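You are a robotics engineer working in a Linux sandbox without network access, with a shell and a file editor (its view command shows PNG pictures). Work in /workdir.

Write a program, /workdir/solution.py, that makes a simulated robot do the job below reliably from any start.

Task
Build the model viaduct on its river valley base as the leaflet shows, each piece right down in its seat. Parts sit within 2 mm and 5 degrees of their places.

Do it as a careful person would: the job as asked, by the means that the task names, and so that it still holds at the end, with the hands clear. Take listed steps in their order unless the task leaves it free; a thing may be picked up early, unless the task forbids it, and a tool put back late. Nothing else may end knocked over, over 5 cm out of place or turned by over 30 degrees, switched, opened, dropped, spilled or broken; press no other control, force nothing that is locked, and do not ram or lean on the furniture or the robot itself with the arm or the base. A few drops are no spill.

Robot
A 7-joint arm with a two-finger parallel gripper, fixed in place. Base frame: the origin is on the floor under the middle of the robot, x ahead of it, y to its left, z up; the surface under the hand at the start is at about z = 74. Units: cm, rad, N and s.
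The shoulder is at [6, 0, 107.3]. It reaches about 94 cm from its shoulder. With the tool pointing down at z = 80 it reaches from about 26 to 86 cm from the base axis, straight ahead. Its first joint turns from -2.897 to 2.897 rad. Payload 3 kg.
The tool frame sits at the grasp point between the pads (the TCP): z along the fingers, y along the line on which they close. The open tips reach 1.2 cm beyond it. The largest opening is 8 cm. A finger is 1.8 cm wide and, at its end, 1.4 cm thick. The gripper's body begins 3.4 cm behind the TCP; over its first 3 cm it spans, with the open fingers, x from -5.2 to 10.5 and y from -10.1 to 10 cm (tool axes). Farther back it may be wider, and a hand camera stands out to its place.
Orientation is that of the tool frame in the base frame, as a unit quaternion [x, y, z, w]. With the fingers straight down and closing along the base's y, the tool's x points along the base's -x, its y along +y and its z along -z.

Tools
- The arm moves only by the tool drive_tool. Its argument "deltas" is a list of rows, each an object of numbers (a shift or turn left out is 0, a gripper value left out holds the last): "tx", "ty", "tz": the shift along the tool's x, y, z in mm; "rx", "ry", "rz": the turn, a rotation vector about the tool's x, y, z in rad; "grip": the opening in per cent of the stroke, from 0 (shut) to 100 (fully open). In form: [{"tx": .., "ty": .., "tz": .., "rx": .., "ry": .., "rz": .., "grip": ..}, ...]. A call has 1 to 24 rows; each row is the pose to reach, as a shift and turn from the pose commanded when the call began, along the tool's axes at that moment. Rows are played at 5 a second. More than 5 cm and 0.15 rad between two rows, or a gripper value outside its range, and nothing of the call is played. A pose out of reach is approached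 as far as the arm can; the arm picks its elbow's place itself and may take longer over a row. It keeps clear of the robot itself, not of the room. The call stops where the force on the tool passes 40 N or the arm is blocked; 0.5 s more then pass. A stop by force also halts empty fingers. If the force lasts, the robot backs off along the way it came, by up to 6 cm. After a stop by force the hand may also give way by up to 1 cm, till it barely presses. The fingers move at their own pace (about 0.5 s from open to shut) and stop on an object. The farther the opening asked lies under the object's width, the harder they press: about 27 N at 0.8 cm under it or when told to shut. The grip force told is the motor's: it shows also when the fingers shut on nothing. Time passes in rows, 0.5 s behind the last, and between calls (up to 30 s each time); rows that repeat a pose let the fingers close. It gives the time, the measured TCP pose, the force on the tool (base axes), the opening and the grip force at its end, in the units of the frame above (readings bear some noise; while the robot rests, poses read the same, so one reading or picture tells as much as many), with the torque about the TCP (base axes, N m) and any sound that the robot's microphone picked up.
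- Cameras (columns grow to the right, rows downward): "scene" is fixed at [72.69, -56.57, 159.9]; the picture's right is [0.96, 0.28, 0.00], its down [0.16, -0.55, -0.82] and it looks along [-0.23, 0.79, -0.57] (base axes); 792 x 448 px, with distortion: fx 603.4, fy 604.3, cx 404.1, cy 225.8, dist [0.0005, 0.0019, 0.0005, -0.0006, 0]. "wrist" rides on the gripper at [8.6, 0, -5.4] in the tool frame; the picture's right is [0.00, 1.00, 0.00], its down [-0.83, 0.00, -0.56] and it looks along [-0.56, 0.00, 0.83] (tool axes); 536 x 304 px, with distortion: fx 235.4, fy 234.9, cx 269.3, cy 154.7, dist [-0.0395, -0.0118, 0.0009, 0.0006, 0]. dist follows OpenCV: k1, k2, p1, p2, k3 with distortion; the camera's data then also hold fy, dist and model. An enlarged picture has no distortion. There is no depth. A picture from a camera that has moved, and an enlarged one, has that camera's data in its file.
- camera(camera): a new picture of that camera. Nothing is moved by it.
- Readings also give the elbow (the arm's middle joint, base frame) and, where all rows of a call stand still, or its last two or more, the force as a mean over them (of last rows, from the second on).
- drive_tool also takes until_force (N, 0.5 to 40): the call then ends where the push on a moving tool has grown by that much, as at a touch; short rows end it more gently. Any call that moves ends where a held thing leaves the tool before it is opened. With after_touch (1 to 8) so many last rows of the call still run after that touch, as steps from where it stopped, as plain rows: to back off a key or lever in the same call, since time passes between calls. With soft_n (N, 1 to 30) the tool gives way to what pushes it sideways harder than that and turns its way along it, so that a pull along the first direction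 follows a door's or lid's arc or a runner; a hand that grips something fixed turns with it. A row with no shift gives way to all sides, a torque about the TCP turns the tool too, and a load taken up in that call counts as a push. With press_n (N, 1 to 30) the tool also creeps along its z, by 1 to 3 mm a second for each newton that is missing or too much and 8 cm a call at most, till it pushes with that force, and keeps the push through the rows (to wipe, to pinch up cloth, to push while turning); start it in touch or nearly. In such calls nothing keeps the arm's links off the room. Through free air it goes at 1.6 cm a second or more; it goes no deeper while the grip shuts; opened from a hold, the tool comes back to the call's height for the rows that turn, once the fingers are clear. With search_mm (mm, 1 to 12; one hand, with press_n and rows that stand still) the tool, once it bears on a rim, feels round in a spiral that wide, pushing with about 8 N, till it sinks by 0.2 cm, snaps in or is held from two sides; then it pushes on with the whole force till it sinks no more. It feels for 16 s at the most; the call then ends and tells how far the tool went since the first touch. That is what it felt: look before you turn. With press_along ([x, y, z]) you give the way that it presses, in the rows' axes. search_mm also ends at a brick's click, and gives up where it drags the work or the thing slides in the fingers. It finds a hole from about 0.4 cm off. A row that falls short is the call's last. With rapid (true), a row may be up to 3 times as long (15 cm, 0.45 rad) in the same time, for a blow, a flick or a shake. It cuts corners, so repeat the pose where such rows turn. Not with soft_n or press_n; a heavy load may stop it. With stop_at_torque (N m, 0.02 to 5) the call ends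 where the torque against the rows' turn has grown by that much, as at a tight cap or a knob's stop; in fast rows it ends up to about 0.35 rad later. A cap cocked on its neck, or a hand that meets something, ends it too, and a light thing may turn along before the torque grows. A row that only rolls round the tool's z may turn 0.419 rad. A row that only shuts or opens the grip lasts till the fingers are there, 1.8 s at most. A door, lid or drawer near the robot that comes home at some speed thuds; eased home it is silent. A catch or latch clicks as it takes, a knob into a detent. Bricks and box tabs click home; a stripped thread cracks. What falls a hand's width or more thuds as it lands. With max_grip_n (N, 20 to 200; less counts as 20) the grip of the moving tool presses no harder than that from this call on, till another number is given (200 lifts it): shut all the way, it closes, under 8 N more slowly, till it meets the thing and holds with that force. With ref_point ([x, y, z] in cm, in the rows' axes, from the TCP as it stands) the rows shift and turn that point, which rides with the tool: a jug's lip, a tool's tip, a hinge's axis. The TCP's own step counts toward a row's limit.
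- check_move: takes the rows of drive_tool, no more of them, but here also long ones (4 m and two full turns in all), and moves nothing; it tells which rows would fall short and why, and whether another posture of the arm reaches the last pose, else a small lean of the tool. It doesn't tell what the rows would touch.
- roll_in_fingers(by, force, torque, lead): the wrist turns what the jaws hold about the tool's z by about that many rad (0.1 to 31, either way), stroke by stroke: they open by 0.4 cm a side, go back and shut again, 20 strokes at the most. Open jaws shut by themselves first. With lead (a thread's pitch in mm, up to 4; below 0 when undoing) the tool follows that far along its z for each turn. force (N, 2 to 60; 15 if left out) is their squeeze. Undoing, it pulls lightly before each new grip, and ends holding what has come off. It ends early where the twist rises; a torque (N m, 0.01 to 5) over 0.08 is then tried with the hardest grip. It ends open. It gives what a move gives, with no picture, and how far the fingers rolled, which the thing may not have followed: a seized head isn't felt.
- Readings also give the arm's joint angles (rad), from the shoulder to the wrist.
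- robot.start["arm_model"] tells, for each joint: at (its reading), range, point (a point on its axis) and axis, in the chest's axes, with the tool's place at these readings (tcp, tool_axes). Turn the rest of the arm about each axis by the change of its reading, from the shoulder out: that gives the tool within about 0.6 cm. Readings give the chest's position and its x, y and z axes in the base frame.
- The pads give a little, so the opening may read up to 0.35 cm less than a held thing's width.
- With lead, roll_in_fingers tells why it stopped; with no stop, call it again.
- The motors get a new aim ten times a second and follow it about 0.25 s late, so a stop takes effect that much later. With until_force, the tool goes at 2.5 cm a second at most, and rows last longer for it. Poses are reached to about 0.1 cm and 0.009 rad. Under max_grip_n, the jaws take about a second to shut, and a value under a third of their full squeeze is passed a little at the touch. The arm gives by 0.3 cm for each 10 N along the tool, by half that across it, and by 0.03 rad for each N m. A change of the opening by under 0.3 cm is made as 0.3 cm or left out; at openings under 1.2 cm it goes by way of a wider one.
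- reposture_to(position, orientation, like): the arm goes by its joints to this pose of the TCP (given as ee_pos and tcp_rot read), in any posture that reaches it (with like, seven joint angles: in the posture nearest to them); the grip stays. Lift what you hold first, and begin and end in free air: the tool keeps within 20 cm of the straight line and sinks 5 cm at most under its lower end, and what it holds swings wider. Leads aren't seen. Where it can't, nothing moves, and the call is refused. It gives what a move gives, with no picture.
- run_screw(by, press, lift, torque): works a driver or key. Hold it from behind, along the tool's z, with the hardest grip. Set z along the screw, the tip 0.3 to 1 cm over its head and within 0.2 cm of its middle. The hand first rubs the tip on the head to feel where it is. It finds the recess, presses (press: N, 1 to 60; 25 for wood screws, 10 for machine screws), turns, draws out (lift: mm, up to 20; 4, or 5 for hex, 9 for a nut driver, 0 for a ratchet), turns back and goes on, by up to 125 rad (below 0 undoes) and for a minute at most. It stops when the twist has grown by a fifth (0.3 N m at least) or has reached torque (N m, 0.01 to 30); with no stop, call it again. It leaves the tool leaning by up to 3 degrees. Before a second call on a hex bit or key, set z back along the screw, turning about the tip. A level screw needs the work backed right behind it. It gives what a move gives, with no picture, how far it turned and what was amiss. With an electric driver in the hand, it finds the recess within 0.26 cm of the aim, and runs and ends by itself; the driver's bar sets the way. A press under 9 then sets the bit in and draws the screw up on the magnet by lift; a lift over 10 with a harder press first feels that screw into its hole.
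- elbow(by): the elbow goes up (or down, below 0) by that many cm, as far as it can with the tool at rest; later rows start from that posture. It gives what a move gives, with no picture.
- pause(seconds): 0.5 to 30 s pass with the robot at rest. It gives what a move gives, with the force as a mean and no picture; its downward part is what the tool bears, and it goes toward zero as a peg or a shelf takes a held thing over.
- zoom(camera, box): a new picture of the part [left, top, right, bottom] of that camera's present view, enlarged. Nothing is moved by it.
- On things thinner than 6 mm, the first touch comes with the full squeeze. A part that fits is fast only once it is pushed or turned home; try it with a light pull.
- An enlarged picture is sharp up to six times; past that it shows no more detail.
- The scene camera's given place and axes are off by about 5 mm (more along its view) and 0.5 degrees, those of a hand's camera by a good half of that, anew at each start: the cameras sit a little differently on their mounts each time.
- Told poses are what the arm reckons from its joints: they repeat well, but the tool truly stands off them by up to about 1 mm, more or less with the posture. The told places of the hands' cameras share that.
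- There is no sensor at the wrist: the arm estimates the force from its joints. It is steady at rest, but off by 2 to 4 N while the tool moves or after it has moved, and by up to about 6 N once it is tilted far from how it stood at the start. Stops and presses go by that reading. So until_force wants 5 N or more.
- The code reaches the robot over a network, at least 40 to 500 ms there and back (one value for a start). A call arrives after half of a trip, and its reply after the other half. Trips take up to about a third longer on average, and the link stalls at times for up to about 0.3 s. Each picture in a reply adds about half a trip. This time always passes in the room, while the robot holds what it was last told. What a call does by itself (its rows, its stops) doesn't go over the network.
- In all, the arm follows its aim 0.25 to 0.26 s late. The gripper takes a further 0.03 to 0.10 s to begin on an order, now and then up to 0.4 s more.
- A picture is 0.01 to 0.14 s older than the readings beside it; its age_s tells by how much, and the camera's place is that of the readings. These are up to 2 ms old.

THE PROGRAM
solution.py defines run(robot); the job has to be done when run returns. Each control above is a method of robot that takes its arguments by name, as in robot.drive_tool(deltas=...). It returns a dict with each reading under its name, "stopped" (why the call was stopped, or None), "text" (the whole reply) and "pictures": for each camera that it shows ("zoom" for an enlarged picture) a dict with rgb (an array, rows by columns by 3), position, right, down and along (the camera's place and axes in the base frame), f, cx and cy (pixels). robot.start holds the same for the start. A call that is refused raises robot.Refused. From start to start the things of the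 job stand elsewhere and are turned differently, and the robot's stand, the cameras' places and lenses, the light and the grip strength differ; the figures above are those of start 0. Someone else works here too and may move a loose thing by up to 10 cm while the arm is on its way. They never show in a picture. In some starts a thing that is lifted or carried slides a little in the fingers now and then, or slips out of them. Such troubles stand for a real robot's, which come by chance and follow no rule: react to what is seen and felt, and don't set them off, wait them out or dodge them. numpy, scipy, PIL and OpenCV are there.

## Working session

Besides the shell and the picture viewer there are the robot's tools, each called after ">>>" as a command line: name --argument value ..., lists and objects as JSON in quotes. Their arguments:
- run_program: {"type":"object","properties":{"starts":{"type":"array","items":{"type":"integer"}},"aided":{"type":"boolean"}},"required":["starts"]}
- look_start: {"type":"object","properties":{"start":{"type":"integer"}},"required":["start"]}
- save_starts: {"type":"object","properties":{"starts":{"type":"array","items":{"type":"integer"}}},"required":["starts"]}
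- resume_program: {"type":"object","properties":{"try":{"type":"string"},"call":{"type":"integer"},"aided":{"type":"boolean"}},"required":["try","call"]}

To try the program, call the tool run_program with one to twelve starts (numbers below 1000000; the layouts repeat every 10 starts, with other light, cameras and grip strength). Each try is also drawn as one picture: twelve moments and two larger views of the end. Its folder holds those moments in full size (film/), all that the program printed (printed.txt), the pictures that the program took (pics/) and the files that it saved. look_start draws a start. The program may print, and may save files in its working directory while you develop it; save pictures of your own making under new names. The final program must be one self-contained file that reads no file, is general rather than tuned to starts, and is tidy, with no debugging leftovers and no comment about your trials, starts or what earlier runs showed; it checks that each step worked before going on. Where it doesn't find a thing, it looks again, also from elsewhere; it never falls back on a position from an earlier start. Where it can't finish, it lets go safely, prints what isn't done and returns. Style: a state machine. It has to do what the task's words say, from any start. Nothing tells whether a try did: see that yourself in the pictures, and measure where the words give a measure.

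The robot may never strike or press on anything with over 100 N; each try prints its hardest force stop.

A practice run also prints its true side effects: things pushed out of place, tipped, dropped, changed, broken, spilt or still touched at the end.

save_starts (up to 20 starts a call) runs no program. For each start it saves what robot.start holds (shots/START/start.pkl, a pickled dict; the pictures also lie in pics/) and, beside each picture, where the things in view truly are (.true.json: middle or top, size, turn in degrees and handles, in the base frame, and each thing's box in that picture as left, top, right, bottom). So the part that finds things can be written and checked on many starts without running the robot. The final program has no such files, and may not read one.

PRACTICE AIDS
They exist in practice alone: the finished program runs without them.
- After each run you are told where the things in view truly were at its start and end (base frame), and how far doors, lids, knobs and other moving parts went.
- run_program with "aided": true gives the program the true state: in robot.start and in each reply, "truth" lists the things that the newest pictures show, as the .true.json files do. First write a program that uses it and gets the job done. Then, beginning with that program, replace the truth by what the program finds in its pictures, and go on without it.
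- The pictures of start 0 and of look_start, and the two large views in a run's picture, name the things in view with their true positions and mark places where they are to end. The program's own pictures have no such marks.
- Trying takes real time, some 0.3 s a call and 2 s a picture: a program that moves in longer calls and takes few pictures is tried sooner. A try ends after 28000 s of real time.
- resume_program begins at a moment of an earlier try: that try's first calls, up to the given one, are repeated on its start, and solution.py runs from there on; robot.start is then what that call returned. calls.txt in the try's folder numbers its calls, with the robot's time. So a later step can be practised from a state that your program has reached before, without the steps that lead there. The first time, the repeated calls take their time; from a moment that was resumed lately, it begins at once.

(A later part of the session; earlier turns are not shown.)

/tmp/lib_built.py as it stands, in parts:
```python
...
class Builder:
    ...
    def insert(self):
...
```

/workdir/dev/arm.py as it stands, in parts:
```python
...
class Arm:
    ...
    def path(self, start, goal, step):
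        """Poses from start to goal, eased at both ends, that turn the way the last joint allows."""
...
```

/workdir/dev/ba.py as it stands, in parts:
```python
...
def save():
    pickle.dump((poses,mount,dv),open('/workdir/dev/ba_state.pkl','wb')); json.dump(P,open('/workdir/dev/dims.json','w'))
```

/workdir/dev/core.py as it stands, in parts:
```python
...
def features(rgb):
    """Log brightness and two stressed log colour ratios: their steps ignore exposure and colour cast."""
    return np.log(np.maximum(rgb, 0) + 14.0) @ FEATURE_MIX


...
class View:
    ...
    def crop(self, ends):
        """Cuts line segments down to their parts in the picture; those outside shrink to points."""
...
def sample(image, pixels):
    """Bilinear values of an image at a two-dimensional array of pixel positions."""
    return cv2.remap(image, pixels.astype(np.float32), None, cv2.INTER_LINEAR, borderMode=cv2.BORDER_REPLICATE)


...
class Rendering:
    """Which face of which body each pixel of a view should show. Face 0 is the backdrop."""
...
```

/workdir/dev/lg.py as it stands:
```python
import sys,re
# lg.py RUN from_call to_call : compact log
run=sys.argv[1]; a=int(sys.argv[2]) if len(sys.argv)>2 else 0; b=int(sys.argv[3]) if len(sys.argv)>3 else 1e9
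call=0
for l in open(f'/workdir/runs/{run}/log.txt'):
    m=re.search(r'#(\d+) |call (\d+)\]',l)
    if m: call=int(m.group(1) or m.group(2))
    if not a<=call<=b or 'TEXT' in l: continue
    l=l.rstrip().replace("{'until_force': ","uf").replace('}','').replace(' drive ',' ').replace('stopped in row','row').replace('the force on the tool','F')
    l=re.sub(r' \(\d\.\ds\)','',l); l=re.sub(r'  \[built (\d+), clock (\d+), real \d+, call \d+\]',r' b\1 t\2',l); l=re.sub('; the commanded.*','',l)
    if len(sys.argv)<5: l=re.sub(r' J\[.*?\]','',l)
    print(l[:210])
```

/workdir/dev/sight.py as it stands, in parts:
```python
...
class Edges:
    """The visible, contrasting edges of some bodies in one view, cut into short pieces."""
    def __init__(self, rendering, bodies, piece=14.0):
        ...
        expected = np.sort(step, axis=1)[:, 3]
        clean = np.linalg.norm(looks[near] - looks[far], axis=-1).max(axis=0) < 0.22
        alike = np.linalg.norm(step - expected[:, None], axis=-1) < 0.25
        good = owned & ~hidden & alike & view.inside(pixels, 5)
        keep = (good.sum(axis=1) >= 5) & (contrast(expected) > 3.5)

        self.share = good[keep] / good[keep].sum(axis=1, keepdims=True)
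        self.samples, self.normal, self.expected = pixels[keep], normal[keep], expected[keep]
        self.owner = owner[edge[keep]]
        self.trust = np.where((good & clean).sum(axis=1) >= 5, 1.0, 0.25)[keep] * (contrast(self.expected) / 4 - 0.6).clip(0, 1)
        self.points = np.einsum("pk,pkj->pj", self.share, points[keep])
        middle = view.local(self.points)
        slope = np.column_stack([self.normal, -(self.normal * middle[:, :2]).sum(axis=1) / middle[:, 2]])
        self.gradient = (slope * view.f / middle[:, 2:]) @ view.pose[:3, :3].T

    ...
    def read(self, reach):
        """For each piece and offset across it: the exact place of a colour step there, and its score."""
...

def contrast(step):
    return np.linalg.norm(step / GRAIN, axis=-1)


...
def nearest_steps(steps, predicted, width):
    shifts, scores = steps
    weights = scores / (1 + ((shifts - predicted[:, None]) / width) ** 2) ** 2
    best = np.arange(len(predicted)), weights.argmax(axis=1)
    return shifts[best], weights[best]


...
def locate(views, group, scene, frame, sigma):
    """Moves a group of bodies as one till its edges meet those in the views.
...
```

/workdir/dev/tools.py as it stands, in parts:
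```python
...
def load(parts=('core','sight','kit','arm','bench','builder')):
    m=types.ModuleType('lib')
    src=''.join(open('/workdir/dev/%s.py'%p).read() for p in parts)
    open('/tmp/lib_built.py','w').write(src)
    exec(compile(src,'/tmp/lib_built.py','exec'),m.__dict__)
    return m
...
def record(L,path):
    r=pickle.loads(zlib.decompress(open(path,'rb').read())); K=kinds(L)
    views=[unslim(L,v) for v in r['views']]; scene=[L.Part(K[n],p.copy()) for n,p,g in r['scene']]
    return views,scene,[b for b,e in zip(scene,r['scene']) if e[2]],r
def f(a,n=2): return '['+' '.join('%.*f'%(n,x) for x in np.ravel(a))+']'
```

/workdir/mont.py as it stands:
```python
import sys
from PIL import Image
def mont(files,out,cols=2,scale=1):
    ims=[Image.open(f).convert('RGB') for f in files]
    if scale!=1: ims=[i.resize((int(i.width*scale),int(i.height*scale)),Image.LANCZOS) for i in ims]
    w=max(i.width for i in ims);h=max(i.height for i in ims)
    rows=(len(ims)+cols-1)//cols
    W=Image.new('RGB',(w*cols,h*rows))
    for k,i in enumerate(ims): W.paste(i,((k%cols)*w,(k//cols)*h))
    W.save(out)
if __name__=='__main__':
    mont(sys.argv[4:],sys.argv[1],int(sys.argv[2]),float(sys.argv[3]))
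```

>>> run_program --starts '[2,4]'

```text
start 2: the program ran to its end; ended at 426 s after 258 calls; force stops 0; side effects: via parapet0 is still touched; picture: runs/013_start2/film.png
truly, at the start (base frame, cm): river valley base middle [44.6, 60.1, 76.2], turned -41.0 degrees; pier footing middle [50.1, 22.7, 76.1], turned -42.0 degrees; viaduct pier middle [58.5, 28.9, 77.6], turned -42.0 degrees; viaduct abutment middle [64.6, 36.9, 81.9], turned -42.0 degrees; pier footing middle [54.7, 18.5, 76.1], turned -42.0 degrees; viaduct pier middle [64.4, 23.5, 77.6], turned -42.0 degrees; viaduct abutment middle [71.4, 30.7, 81.9], turned -42.0 degrees; viaduct arch middle [6.4, 68.5, 77.9], turned -40.0 degrees; viaduct arch middle [13.1, 76.4, 77.9], turned -40.0 degrees; viaduct arch middle [19.9, 84.4, 77.9], turned -40.0 degrees; ballasted track middle [29.4, 42.0, 75.2], turned -39.0 degrees; brick parapet middle [21.7, 54.9, 76.0], turned -39.0 degrees; brick parapet middle [32.6, 46.1, 76.0], turned -39.0 degrees; brick parapet middle [43.5, 37.3, 76.0], turned -39.0 degrees; brick parapet middle [24.0, 57.7, 76.0], turned -39.0 degrees; brick parapet middle [34.9, 48.9, 76.0], turned -39.0 degrees
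truly, at the end (base frame, cm): river valley base middle [44.6, 60.1, 76.2], turned -41.0 degrees; pier footing middle [41.8, 65.1, 76.9], turned -41.0 degrees; viaduct pier middle [41.8, 65.1, 80.6], turned -41.0 degrees; viaduct abutment middle [32.8, 73.0, 84.9], turned 139.0 degrees; pier footing middle [50.0, 58.0, 76.9], turned -41.0 degrees; viaduct abutment middle [58.9, 50.2, 84.9], turned -41.0 degrees; viaduct arch middle [37.8, 68.7, 86.4], turned -41.0 degrees; viaduct arch middle [54.1, 54.5, 86.4], turned 139.0 degrees; viaduct arch middle [45.9, 61.6, 86.4], turned -41.0 degrees; ballasted track middle [45.9, 61.6, 90.3], turned -41.0 degrees; brick parapet middle [39.7, 70.1, 94.1], turned -41.0 degrees; brick parapet middle [32.6, 46.1, 76.0], turned -39.0 degrees; brick parapet middle [43.5, 37.3, 76.0], turned -39.0 degrees; brick parapet middle [24.0, 57.7, 76.0], turned -39.0 degrees; brick parapet middle [34.9, 48.9, 76.0], turned -39.0 degrees; brick parapet middle [45.8, 40.1, 76.0], turned -39.0 degrees
Giving up: the parapet cannot be brought to its seat.
built 10 calls 258 clock 426 real 624 8:the arch cannot be brought to its seat; 10:the parapet cannot be brought to its seat; 10:the parapet cannot be brought to its seat; 10:the parapet cannot be brought to its seat; 10:the parapet cannot be brought to its seat; 10:the parapet cannot be brought to its seat

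start 4: the program ran to its end; ended at 436 s after 287 calls; force stops 0; side effects: via track is still touched; picture: runs/013_start4/film.png
truly, at the start (base frame, cm): river valley base middle [45.0, 59.3, 76.2], turned -50.0 degrees; pier footing middle [52.2, 21.7, 76.1], turned -36.0 degrees; viaduct pier middle [59.9, 28.9, 77.6], turned -36.0 degrees; viaduct abutment middle [65.2, 37.4, 81.9], turned -36.0 degrees; pier footing middle [57.3, 18.1, 76.1], turned -36.0 degrees; viaduct pier middle [66.4, 24.2, 77.6], turned -36.0 degrees; viaduct abutment middle [72.6, 32.0, 81.9], turned -36.0 degrees; viaduct arch middle [0.8, 75.9, 77.9], turned -63.0 degrees; viaduct arch middle [10.1, 80.6, 77.9], turned -63.0 degrees; viaduct arch middle [19.3, 85.4, 77.9], turned -63.0 degrees; ballasted track middle [28.1, 43.9, 75.2], turned -49.0 degrees; brick parapet middle [22.8, 57.8, 76.0], turned -49.0 degrees; brick parapet middle [32.0, 47.3, 76.0], turned -49.0 degrees; brick parapet middle [41.2, 36.7, 76.0], turned -49.0 degrees; brick parapet middle [25.5, 60.2, 76.0], turned -49.0 degrees; brick parapet middle [34.7, 49.6, 76.0], turned -49.0 degrees
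truly, at the end (base frame, cm): river valley base middle [45.0, 59.4, 76.2], turned -50.0 degrees; pier footing middle [43.1, 64.8, 76.9], turned -50.0 degrees; viaduct pier middle [43.1, 64.8, 80.6], turned -50.0 degrees; viaduct abutment middle [35.4, 73.9, 84.9], turned 130.0 degrees; pier footing middle [50.0, 56.5, 76.9], turned -50.0 degrees; viaduct pier middle [50.0, 56.5, 80.6], turned -50.0 degrees; viaduct abutment middle [57.7, 47.4, 84.9], turned -50.0 degrees; viaduct arch middle [39.6, 68.9, 86.4], turned -50.0 degrees; viaduct arch middle [53.5, 52.4, 86.4], turned -50.0 degrees; viaduct arch middle [46.6, 60.7, 86.4], turned -50.0 degrees; ballasted track middle [45.9, 61.4, 91.4], turned -50.0 degrees; brick parapet middle [22.8, 57.8, 76.0], turned -49.0 degrees; brick parapet middle [32.0, 47.3, 76.0], turned -49.0 degrees; brick parapet middle [41.2, 36.7, 76.0], turned -49.0 degrees; brick parapet middle [25.5, 60.2, 76.0], turned -49.0 degrees; brick parapet middle [34.7, 49.6, 76.0], turned -49.0 degrees
built 9 calls 287 clock 436 real 684 8:the arch cannot be brought to its seat; 9:the track cannot be brought to its seat; 9:the track does not go into its seat; 9:the track does not go into its seat; 9:the track does not go into its seat; 9:the track does not go into its seat
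```

```bash
cd /workdir; cat > dev/from.sh <<'EOF'
#!/bin/sh
# from.sh RUN built_from [built_to]
n=$(grep "built $2," /workdir/runs/$1/log.txt | head -1 | sed 's/.*call \([0-9]*\)\].*/\1/')
m=$(grep "built ${3:-99}," /workdir/runs/$1/log.txt | head -1 | sed 's/.*call \([0-9]*\)\].*/\1/')
python3 /workdir/dev/lg.py $1 $n ${m:-9999} | sed 's/-0\.0\([] ]\)/0\1/g; s/ 0\.0\([] ]\)/ 0\1/g; s/changed by as much as was asked/rose/' | cut -c1-130
EOF
chmod +x dev/from.sh; dev/from.sh 013_start2 8 | sed -n '8,95p'; echo; dev/from.sh 013_start4 8 | sed -n '8,90p'
```

```text
   #170 n=2  -> [55.63 25.40 80.88] yaw137.5 lean0.3 F[-0.4 0.9 0.9] gap5.78/29
CARRY b8 t317
   #171 n=3  -> [55.65 25.43 82.40] yaw137.5 lean0.1 F[-1.0 0.3 -1.2] gap5.78/29
   #172 n=24  -> [51.21 42.02 100.94] yaw-139.4 lean0.3 F[0.0 0.5 -1.3] gap5.78/29
   #173 n=19  -> [45.94 61.51 97.02] yaw-41.5 lean0.3 F[-0.7 1.1 -1.3] gap5.78/29
ALIGN b8 t328
   L077 base q=0.92 d=[0.02 -0.01 0.04] r=[0.2 -0.1 0]
   L078 arch q=0.84 d=[0.04 -0.10 -0.02] r=[0 0.1 0]
   #176 n=20 uf8 -> [45.87 61.60 95.84] yaw-41.0 lean0.5 F[-0.7 0.5 -1.2] gap5.78/29 STOP row 8: F rose
   #177 n=2  -> [45.84 61.59 97.11] yaw-41.0 lean0.4 F[-0.8 1.0 -1.8] gap5.78/29
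!! SETBACK the arch cannot be brought to its seat
ALIGN b8 t332
   L079 base q=0.95 d=[-0.04 -0.04 0.03] r=[0.2 -0.1 0]
   L080 arch q=0.86 d=[0.01 -0.00 -0.02] r=[0.4 -2.3 0.2]
   #180 n=1 uf8 -> [45.98 61.56 97.18] yaw-41.5 lean2.5 F[-0.6 0.4 -2.2] gap5.78/29
   L081 base q=0.90 d=[0.01 -0.02 0.04] r=[0.2 -0.1 0]
   L082 arch q=0.86 d=[0.00 0.00 0.00] r=[0.0 0 0.0]
   #183 n=20 uf8 -> [45.85 61.66 90.56] yaw-41.5 lean2.4 F[-0.7 1.4 -1.8] gap5.78/29
   L083 base q=0.82 d=[-0.02 -0.07 0.02] r=[0.1 0 0]
   L084 arch q=0.84 d=[-0.00 0.00 0.01] r=[0 0.1 0]
INSERT b8 t339
   #186 n=13 uf14.0 -> [45.91 61.68 89.39] yaw-41.3 lean2.4 F[-1.0 -0.8 1.3] gap5.78/29 STOP row 13: F rose
RELEASE b8 t344
   #187 n=2  -> [45.91 61.68 89.39] yaw-41.3 lean2.4 F[-0.4 -0.1 0.8] gap7.58/0
   #188 n=3  -> [45.88 61.64 92.78] yaw-41.3 lean2.4 F[-0.8 1.1 0] gap7.58/0
VERIFY b8 t346
   L085 base q=0.93 d=[-0.01 0.01 0.02] r=[0.2 0 0]
   L086 arch q=0.92 d=[0.02 -0.02 -0.01] r=[-0.2 0.1 0]
SELECT b9 t346
LOOK_AT_END b9 t346
   #191 n=15  -> [42.62 31.37 82.96] yaw-39.2 lean0.2 F[-1.0 0.7 -0.2] gap7.58/0
   L087 track q=0.53 d=[-0.04 0.01 -0.01] r=[0.0 0 0.1]
   L088 track q=0.54 d=[-0.00 0.00 -0.00] r=[0.0 0 0]
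APPROACH b9 t350 track step 9 at [29.28 42.06 74.57] lean 0 open [5.2 5.2]
   #193 n=8  -> [29.29 42.04 80.49] yaw-38.8 lean0.3 F[-1.1 0.4 0.5] gap5.17/0
   L089 track q=0.69 d=[-0.02 0.03 0.03] r=[0.0 0 -0.1]
   L090 track q=0.74 d=[-0.01 0.00 0.01] r=[0.0 0 0]
GRASP b9 t353
   #195 n=10 uf8 -> [29.24 42.06 76.06] yaw-38.8 lean0.3 F[0.8 1.3 0.2] gap5.17/0
   #196 n=2  -> [29.22 42.09 76.07] yaw-38.6 lean0.1 F[-1.3 0.7 1.3] gap3.37/29
CARRY b9 t357
   #197 n=3  -> [29.22 42.08 77.49] yaw-38.6 lean0.1 F[-0.2 0.2 -0.4] gap3.37/29
   #198 n=18  -> [45.84 61.53 94.73] yaw-40.9 lean0.4 F[-0.5 0.7 -0.8] gap3.37/29
ALIGN b9 t363
   L091 base q=0.97 d=[-0.03 -0.00 0.01] r=[0 0 0]
   L092 base(cam) q=0.71 d=[-0.01 0.00 -0.12] r=[0.0 0.1 -0.1]
   L093 track q=0.71 d=[0.11 0.05 0.06] r=[0.0 0.7 -0.1]
   #203 n=1 uf8 -> [45.77 61.63 94.74] yaw-40.9 lean0.3 F[0.3 0.3 -0.5] gap3.37/29
   L094 base q=0.95 d=[-0.02 -0.02 0.02] r=[0 0 0.0]
   L095 base(cam) q=0.71 d=[-0.01 -0.03 0.00] r=[0.0 0 0]
   L096 track q=0.74 d=[0.04 0.00 0.01] r=[0 -0.1 0]
   #208 n=8 uf8 -> [45.71 61.68 92.47] yaw-40.9 lean0.3 F[-1.2 1.1 -0.5] gap3.37/29
   L097 base q=0.76 d=[0.04 0.11 0.03] r=[-0.2 0.1 0]
   L098 base(cam) q=0.70 d=[0.05 0.06 0.04] r=[0.1 -0.1 0.1]
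   L099 base(cam) q=0.70 d=[-0.00 -0.00 0.01] r=[0.0 0 0]
   L100 track q=0.48 d=[-0.06 -0.01 -0.08] r=[0.1 -0.5 0.1]
   L101 track q=0.52 d=[-0.01 0.00 -0.00] r=[0.0 0 0]
INSERT b9 t369
   #213 n=14 uf14.0 -> [45.85 61.71 91.17] yaw-40.9 lean0.3 F[-3.8 -1.7 12.2] gap3.37/29
RELEASE b9 t375
   #214 n=2  -> [45.82 61.70 91.16] yaw-40.9 lean0.3 F[-1.2 2.0 0.7] gap5.17/0
   #215 n=3  -> [45.78 61.64 93.61] yaw-40.9 lean0.3 F[-1.0 0.2 -0.3] gap5.17/0
VERIFY b9 t378
   L102 base q=0.78 d=[0.02 0.09 0.06] r=[-0.2 0.1 0]
   L103 base(cam) q=0.72 d=[0.03 0.03 -0.00] r=[0.0 0 0]
   L104 track q=0.53 d=[0.00 0.00 -0.01] r=[0 -0.1 0]
   L105 track q=0.73 d=[0.00 0.00 -0.00] r=[0 0 0]
SELECT b10 t378
APPROACH b10 t378 parapet step 10 at [21.65 54.93 75.23] lean 8 open [2.4 2.4]
   #220 n=16  -> [21.58 55.00 80.34] yaw-39.1 lean8.3 F[-0.2 0.5 0.6] gap2.35/0
   L106 parapet q=0.63 d=[0.09 -0.01 0.02] r=[0 0 0]
   L107 parapet q=0.62 d=[0.00 0.00 0.00] r=[0 0 0]
GRASP b10 t384
   #222 n=6 uf8 -> [21.66 54.97 77.94] yaw-39.2 lean8.3 F[-1.0 1.4 1.5] gap2.35/0
   #223 n=2  -> [21.66 54.97 77.95] yaw-39.2 lean8.3 F[-0.9 1.4 1.6] gap0.54/28
CARRY b10 t388
   #224 n=3  -> [21.65 54.95 79.44] yaw-39.2 lean8.3 F[0.0 -0.2 -0.1] gap0.54/29
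   #225 n=17  -> [39.15 70.65 96.51] yaw-41.2 lean8.1 F[-1.5 0.8 0.9] gap0.54/29
ALIGN b10 t393
   L108 base q=0.76 d=[0.01 0.02 0.04] r=[-0.1 0 0.1]
   L109 parapet q=0.34 d=[-0.01 -0.02 -0.05] r=[0.0 -0.2 0.3]
   L110 parapet q=0.46 d=[0.00 -0.00 -0.01] r=[0.0 0 0]
   L111 parapet q=0.29 d=[0.01 -0.01 -0.12] r=[0.0 -0.7 0.3]
   L112 parapet q=0.45 d=[0.00 -0.00 -0.00] r=[0.0 0 0.0]
   L113 parapet q=0.34 d=[-0.10 -0.01 -0.58] r=[0.0 -8.2 0.2]
   L114 parapet q=0.59 d=[0.00 -0.00 -0.00] r=[0.0 0 0.0]
   #228 n=2 uf8 -> [39.37 70.38 95.97] yaw-41.2 lean0.1 F[-0.1 0.4 0.9] gap0.54/29
   L115 base q=0.71 d=[0.02 0.04 0.03] r=[-0.1 0 0]

CARRY b8 t314
   #169 n=3  -> [21.23 81.60 82.39] yaw-62.7 lean19.9 F[1.4 1.5 -1.0] gap5.79/23
   #170 n=22  -> [49.25 57.42 97.04] yaw-50.2 lean20.1 F[1.2 2.2 -1.4] gap5.79/23
ALIGN b8 t320
   L073 base q=0.89 d=[-0.04 -0.02 0.01] r=[0.1 0 0]
   L074 arch q=0.82 d=[-0.00 -0.05 -0.01] r=[0.1 -0.2 -0.1]
   #173 n=20 uf8 -> [49.38 57.38 96.07] yaw-50.2 lean20.1 F[2.4 0.3 0.8] gap5.79/23 STOP row 7: F rose
   #174 n=2  -> [49.27 57.29 96.99] yaw-50.2 lean20.1 F[1.0 2.3 -0.9] gap5.79/23
!! SETBACK the arch cannot be brought to its seat
ALIGN b8 t325
   L075 base q=0.89 d=[0.01 -0.02 0.01] r=[0.1 0 0]
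   L076 arch q=0.75 d=[0.00 -0.01 0.00] r=[0 0.1 0]
   #177 n=20 uf8 -> [49.28 57.36 90.65] yaw-50.2 lean20.1 F[0.7 2.2 1.4] gap5.79/22
   L077 base q=0.67 d=[0.01 -0.02 0.01] r=[0.0 0.1 0]
   L078 base q=0.67 d=[0.00 -0.00 -0.00] r=[0.0 0 0]
   L079 arch q=0.79 d=[0.01 0.01 -0.02] r=[0.0 0.1 0]
INSERT b8 t331
   #180 n=14 uf14.0 -> [49.29 57.48 89.46] yaw-50.0 lean20.2 F[-1.5 -1.2 12.5] gap5.79/23
RELEASE b8 t336
   #181 n=2  -> [49.29 57.47 89.46] yaw-50.0 lean20.1 F[1.6 1.1 0.9] gap7.58/0
   #182 n=4  -> [49.26 57.47 92.49] yaw-50.0 lean20.1 F[0.0 3.0 2.0] gap7.58/0
VERIFY b8 t339
   L080 base q=0.81 d=[-0.03 0.02 0.02] r=[0.0 0 0.1]
   L081 arch q=0.92 d=[0.07 -0.02 -0.01] r=[0.0 0.1 -0.1]
SELECT b9 t339
LOOK_AT_END b9 t339
   #185 n=15  -> [39.23 31.09 82.67] yaw-49.0 lean0.2 F[0.1 1.3 -1.3] gap7.58/0
   L082 track q=0.57 d=[-0.04 -0.04 -0.01] r=[0.0 0 0]
   L083 track q=0.58 d=[-0.00 -0.00 -0.00] r=[0.0 0 0]
APPROACH b9 t344 track step 9 at [28.03 43.86 74.56] lean 0 open [5.2 5.2]
   #187 n=8  -> [28.02 43.80 80.18] yaw-49.0 lean0.3 F[1.5 1.0 0.4] gap5.18/0
   L084 track q=0.72 d=[-0.04 0.00 0.03] r=[0.0 0 -0.1]
GRASP b9 t347
   #189 n=10 uf8 -> [27.97 43.86 75.91] yaw-49.0 lean0.2 F[1.1 0.8 0.1] gap5.18/0
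   #190 n=2  -> [27.99 43.85 75.92] yaw-49.0 lean0.2 F[0.8 2.1 0.4] gap3.39/23
CARRY b9 t352
   #191 n=3  -> [27.98 43.84 77.36] yaw-49.0 lean0.2 F[0.4 1.0 -2.7] gap3.39/22
   #192 n=18  -> [46.63 60.60 94.61] yaw-49.9 lean0.3 F[0.6 1.7 -0.4] gap3.39/23
ALIGN b9 t358
   L085 base q=0.68 d=[-0.03 -0.02 0.01] r=[0 0 -0.1]
   L086 base q=0.89 d=[-0.00 -0.00 0.00] r=[0 0 0]
   L087 base(cam) q=0.74 d=[0.02 -0.00 -0.01] r=[0.0 -0.1 0]
   L088 track q=0.68 d=[0.03 0.04 -0.04] r=[-0.7 -0.1 0]
   L089 track q=0.73 d=[0.01 -0.00 -0.00] r=[-0.1 0 0]
   #197 n=1 uf8 -> [46.51 60.64 94.53] yaw-49.9 lean1.0 F[0.5 2.1 -2.4] gap3.39/23
   L090 base q=0.91 d=[-0.01 0.02 0.03] r=[-0.1 0 0]
   L091 base(cam) q=0.75 d=[-0.01 0.02 0.05] r=[0.0 0 0]
   L092 track q=0.65 d=[0.04 0.00 -0.02] r=[0.2 0 0]
   L093 track q=0.69 d=[0.00 -0.00 -0.00] r=[0.0 0 0]
   #202 n=1 uf8 -> [46.52 60.65 94.58] yaw-49.9 lean1.0 F[0.2 2.6 -2.5] gap3.39/23
   L094 base q=0.72 d=[-0.01 0.01 0.02] r=[0 0 0]
   L095 base(cam) q=0.74 d=[0.00 -0.00 0.00] r=[0 0 0]
   L096 track q=0.59 d=[-0.01 -0.00 0.00] r=[0.1 0 0]
   L097 track q=0.64 d=[-0.00 0.00 -0.00] r=[0.0 0 0]
   #207 n=1 uf8 -> [46.54 60.66 94.53] yaw-50.4 lean0.5 F[0.9 2.5 -2.9] gap3.39/23
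   L098 base q=0.90 d=[0.01 0.03 0.04] r=[-0.1 0 0]
   L099 base(cam) q=0.75 d=[-0.01 0.00 0.03] r=[0.0 0 0.0]
   L100 track q=0.59 d=[-0.03 -0.00 -0.01] r=[0.1 0.1 0]
   L101 track q=0.64 d=[-0.00 0.00 0.00] r=[0.0 0 0]
   #212 n=1 uf8 -> [46.59 60.56 94.61] yaw-50.4 lean0.5 F[0.2 1.4 -2.8] gap3.39/23
   L102 base q=0.90 d=[0.00 0.02 0.03] r=[-0.1 0 0]
   L103 base(cam) q=0.74 d=[0.00 -0.01 0.01] r=[0 0 0]
   L104 track q=0.64 d=[0.02 0.00 -0.01] r=[0.0 0 0]
   L105 track q=0.68 d=[0.00 0.00 -0.00] r=[0.0 0 0]
   #217 n=1 uf8 -> [46.54 60.67 94.55] yaw-49.9 lean0.5 F[0.6 0.7 -1.7] gap3.39/23
   L106 base q=0.76 d=[-0.03 0.00 0.03] r=[-0.1 0 0]
   L107 base(cam) q=0.74 d=[0.01 0.01 -0.03] r=[0 0 0]
   L108 track q=0.66 d=[0.01 -0.00 0.01] r=[0 0 0]
   L109 track q=0.70 d=[0.00 0.00 0.00] r=[0 0 0]
   #222 n=1 uf8 -> [46.54 60.67 94.56] yaw-49.9 lean0.5 F[0.4 0.6 -1.5] gap3.39/23
   #223 n=1  -> [46.54 60.67 94.56] yaw-49.9 lean0.5 F[0.5 0.5 -1.7] gap3.39/23
!! SETBACK the track cannot be brought to its seat
ALIGN b9 t379
   L110 base q=0.78 d=[-0.01 0.01 0.03] r=[-0.1 0 0]
   L111 base(cam) q=0.73 d=[-0.00 0.01 -0.02] r=[0 0 0.0]
   L112 track q=0.61 d=[-0.04 0.00 0.00] r=[0 0 0]
   L113 track q=0.71 d=[-0.00 0.00 -0.00] r=[0 0 0]
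   #228 n=1 uf8 -> [46.51 60.53 94.54] yaw-50.4 lean0.5 F[1.2 1.2 -1.6] gap3.39/23
   L114 base q=0.87 d=[-0.00 0.01 0.05] r=[-0.1 0 0]
   L115 base(cam) q=0.73 d=[0.02 0.02 0.03] r=[0.0 0 0]
   L116 track q=0.59 d=[0.02 -0.00 -0.02] r=[0.1 0.2 0]
   L117 track q=0.61 d=[-0.01 -0.00 -0.01] r=[0.1 -0.1 0]
   #233 n=1 uf8 -> [46.51 60.53 94.51] yaw-50.4 lean0.4 F[0.8 1.1 -2.7] gap3.39/23
```

```bash
cd /workdir; dev/from.sh 013_start4 9 | grep -E "track q|INSERT|STOP|SETB" | tail -42 | head -24; python3 mont.py /tmp/m.png 1 1 runs/013_start2/dbg/110.jpg runs/013_start2/dbg/108.jpg runs/013_start2/dbg/107.jpg runs/013_start2/dbg/088.jpg
```

```text
   L104 track q=0.64 d=[0.02 0.00 -0.01] r=[0.0 0 0]
   L105 track q=0.68 d=[0.00 0.00 -0.00] r=[0.0 0 0]
   L108 track q=0.66 d=[0.01 -0.00 0.01] r=[0 0 0]
   L109 track q=0.70 d=[0.00 0.00 0.00] r=[0 0 0]
!! SETBACK the track cannot be brought to its seat
   L112 track q=0.61 d=[-0.04 0.00 0.00] r=[0 0 0]
   L113 track q=0.71 d=[-0.00 0.00 -0.00] r=[0 0 0]
   L116 track q=0.59 d=[0.02 -0.00 -0.02] r=[0.1 0.2 0]
   L117 track q=0.61 d=[-0.01 -0.00 -0.01] r=[0.1 -0.1 0]
   L120 track q=0.63 d=[-0.00 0.00 0.02] r=[0 0 0]
   L121 track q=0.67 d=[-0.00 -0.00 -0.01] r=[0 0 0]
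   L124 track q=0.73 d=[0.04 -0.00 0.01] r=[-0.1 0 0]
   L127 track q=0.46 d=[0.05 0.00 0.01] r=[0.1 0.1 0]
   L128 track q=0.51 d=[0.01 0.00 0.00] r=[0.0 0 0]
   L129 track q=0.81 d=[0.93 0.00 0.01] r=[0.2 0.1 0]
   L130 track q=0.81 d=[0.01 -0.00 0.00] r=[0.0 0 0.0]
   L133 track q=0.63 d=[0.02 -0.00 -0.00] r=[0.0 0 0]
   L134 track q=0.67 d=[0.00 -0.00 0.00] r=[0.0 0 0.0]
INSERT b9 t398
   #253 n=13 uf14.0 -> [45.93 61.42 91.47] yaw-50.1 lean0.4 F[0.3 1.3 0.2] gap3.39/23 STOP row 12: F rose
!! SETBACK the track does not go into its seat
   L137 track q=0.53 d=[-0.03 -0.00 0.00] r=[0.2 0.1 0]
   L138 track q=0.58 d=[-0.00 -0.00 -0.00] r=[0.0 0 0]
   L141 track q=0.58 d=[-0.01 0.00 -0.00] r=[0 0 0]
```

View /tmp/m.png

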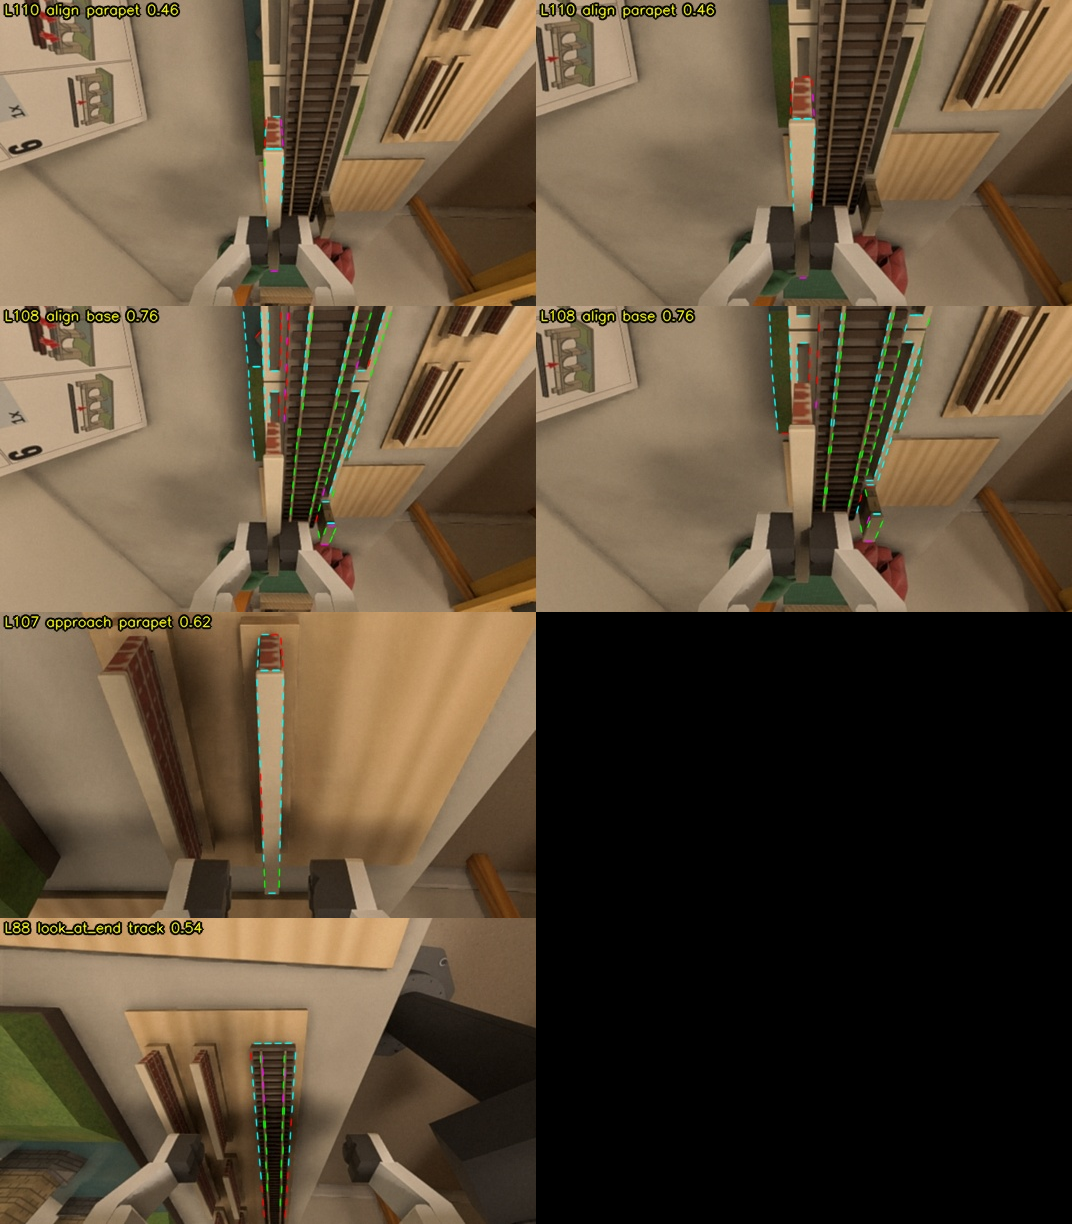

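```bash
cd /workdir; python3 - <<'EOF'
from PIL import Image
ims=[Image.open('/workdir/runs/013_start4/dbg/%d.jpg'%n) for n in (128,130)]
print(ims[0].size); W=Image.new('RGB',(1584,894))
for k,i in enumerate(ims): W.paste(i.crop((0,447,1584,894)),(0,447*k))
W.save('/tmp/m.png')
EOF
```

```text
(1584, 894)
```

View /tmp/m.png

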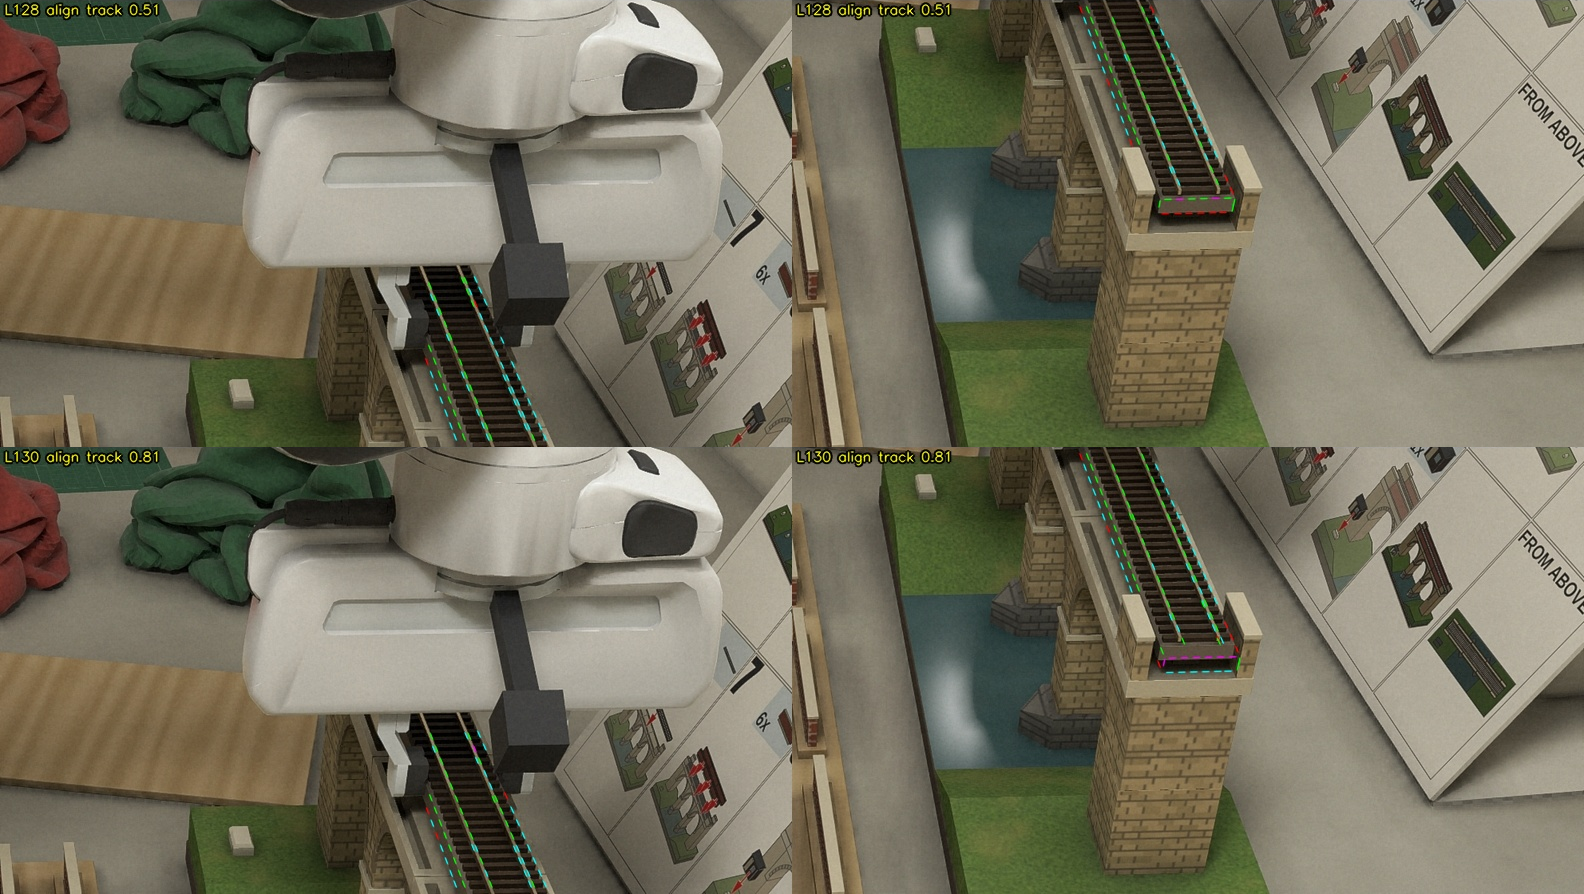

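```bash
cd /workdir; cat > /tmp/t13.py <<'EOF'
# albedo refit and per material pair scores; args: run:from-to ...
import sys,glob,pickle; sys.path.insert(0,'/workdir/dev')
from tools import *
from collections import defaultdict
src=open('/workdir/dev/sight.py').read(); L=load(); M=L.MATERIALS
exec(src[:src.index('def contrast')].replace("self.owner = owner","self.sides = np.sort(rendering.materials[near],axis=2)[:,keep,3]; self.owner = owner"),L.__dict__)
rows=[]; st=defaultdict(list)
for a in sys.argv[1:]:
    run,rg=a.split(':'); lo,hi=map(int,rg.split('-'))
    for n in range(lo,hi+1):
        try: v,sc,g,r=record(L,f'/workdir/runs/{run}/dbg/{n:03d}.pkl')
        except FileNotFoundError: continue
        v=[x for x in v if x.width<700]
        if not v or len(g)>1 or abs(r['sigma'][0])>.35: continue
        q=L.locate(v,g,sc,r['frame'],r['sigma'])
        if q<.4: continue
        for view in v:
            E=L.Edges(L.Rendering(view,sc),g)
            if not len(E.points): continue
            s,w=L.nearest_steps(E.read(4),np.zeros(len(E.points)),1.6)
            val=lambda d:L.features(np.einsum('pk,pkc->pc',E.share,L.sample(view.rgb,E.samples+d*E.normal[:,None])))
            seen=(val(2)+val(3)-val(-2)-val(-3))/2
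            for i in range(len(w)):
                a_,b_=E.sides[:,i]; sg=1 if a_<=b_ else -1
                st[g[0].kind.name,M[min(a_,b_)],M[max(a_,b_)]].append((E.trust[i],w[i],*(sg*seen[i]),*(sg*E.expected[i])))
for k,r in sorted(st.items()):
    r=np.array(r)
    if r[:,0].sum()>12: print(k,'n %.0f/%d score %.2f'%(r[:,0].sum(),len(r),r[:,1].sum()/r[:,0].sum()),'seen',f(np.median(r[:,2:5],0)),'sd',f(r[:,2:5].std(0)),'exp',f(np.median(r[:,5:],0)))
EOF
python3 /tmp/t13.py 013_start2:87-112 013_start4:82-128 012_start1:73-76 012_start2:69-70
```

```text
('parapet', 'brick', 'wood') n 16/16 score 0.29 seen [0.13 -0.31 -0.01] sd [0.23 0.21 0.08] exp [0.50 -0.51 -0.15]
('parapet', 'pale', 'ballast') n 20/20 score 0.76 seen [-1.10 0.14 0.09] sd [0.23 0.04 0.04] exp [-0.64 0.12 0.02]
('parapet', 'pale', 'brick') n 28/32 score 0.81 seen [-0.50 0.68 0.27] sd [0.48 0.25 0.10] exp [-0.66 0.64 0.27]
('parapet', 'pale', 'wood') n 74/76 score 0.72 seen [-0.54 0.24 0.25] sd [0.33 0.04 0.04] exp [-0.18 0.17 0.18]
('track', 'ballast', 'rail') n 3676/4873 score 0.94 seen [1.00 -0.09 -0.01] sd [0.23 0.05 0.05] exp [0.80 -0.10 -0.01]
('track', 'ballast', 'rubber') n 172/238 score 0.30 seen [0.08 -0.13 -0.08] sd [0.26 0.11 0.09] exp [-0.65 -0.18 -0.09]
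('track', 'ballast', 'slot') n 198/398 score 0.45 seen [-0.47 -0.01 0.07] sd [0.54 0.06 0.08] exp [-0.19 -0.12 -0.01]
('track', 'grass', 'ballast') n 228/228 score 0.53 seen [-0.11 0.58 -0.32] sd [0.14 0.09 0.02] exp [-0.12 0.55 -0.31]
('track', 'pale', 'ballast') n 542/610 score 0.23 seen [-0.16 0.08 -0.00] sd [0.29 0.09 0.06] exp [-0.64 0.12 0.02]
('track', 'stone', 'ballast') n 35/51 score 0.22 seen [-0.63 0.04 -0.07] sd [0.17 0.20 0.06] exp [-0.23 -0.05 -0.19]
('track', 'table', 'ballast') n 204/204 score 0.64 seen [-1.02 0.16 0.10] sd [0.59 0.05 0.05] exp [-0.56 0.14 0.11]
('track', 'water', 'ballast') n 382/382 score 0.97 seen [0.18 0.73 0.31] sd [0.05 0.03 0.01] exp [-0.02 0.69 0.30]
('track', 'wood', 'ballast') n 309/311 score 0.69 seen [-0.49 -0.03 -0.12] sd [0.42 0.06 0.07] exp [-0.46 -0.05 -0.15]
```

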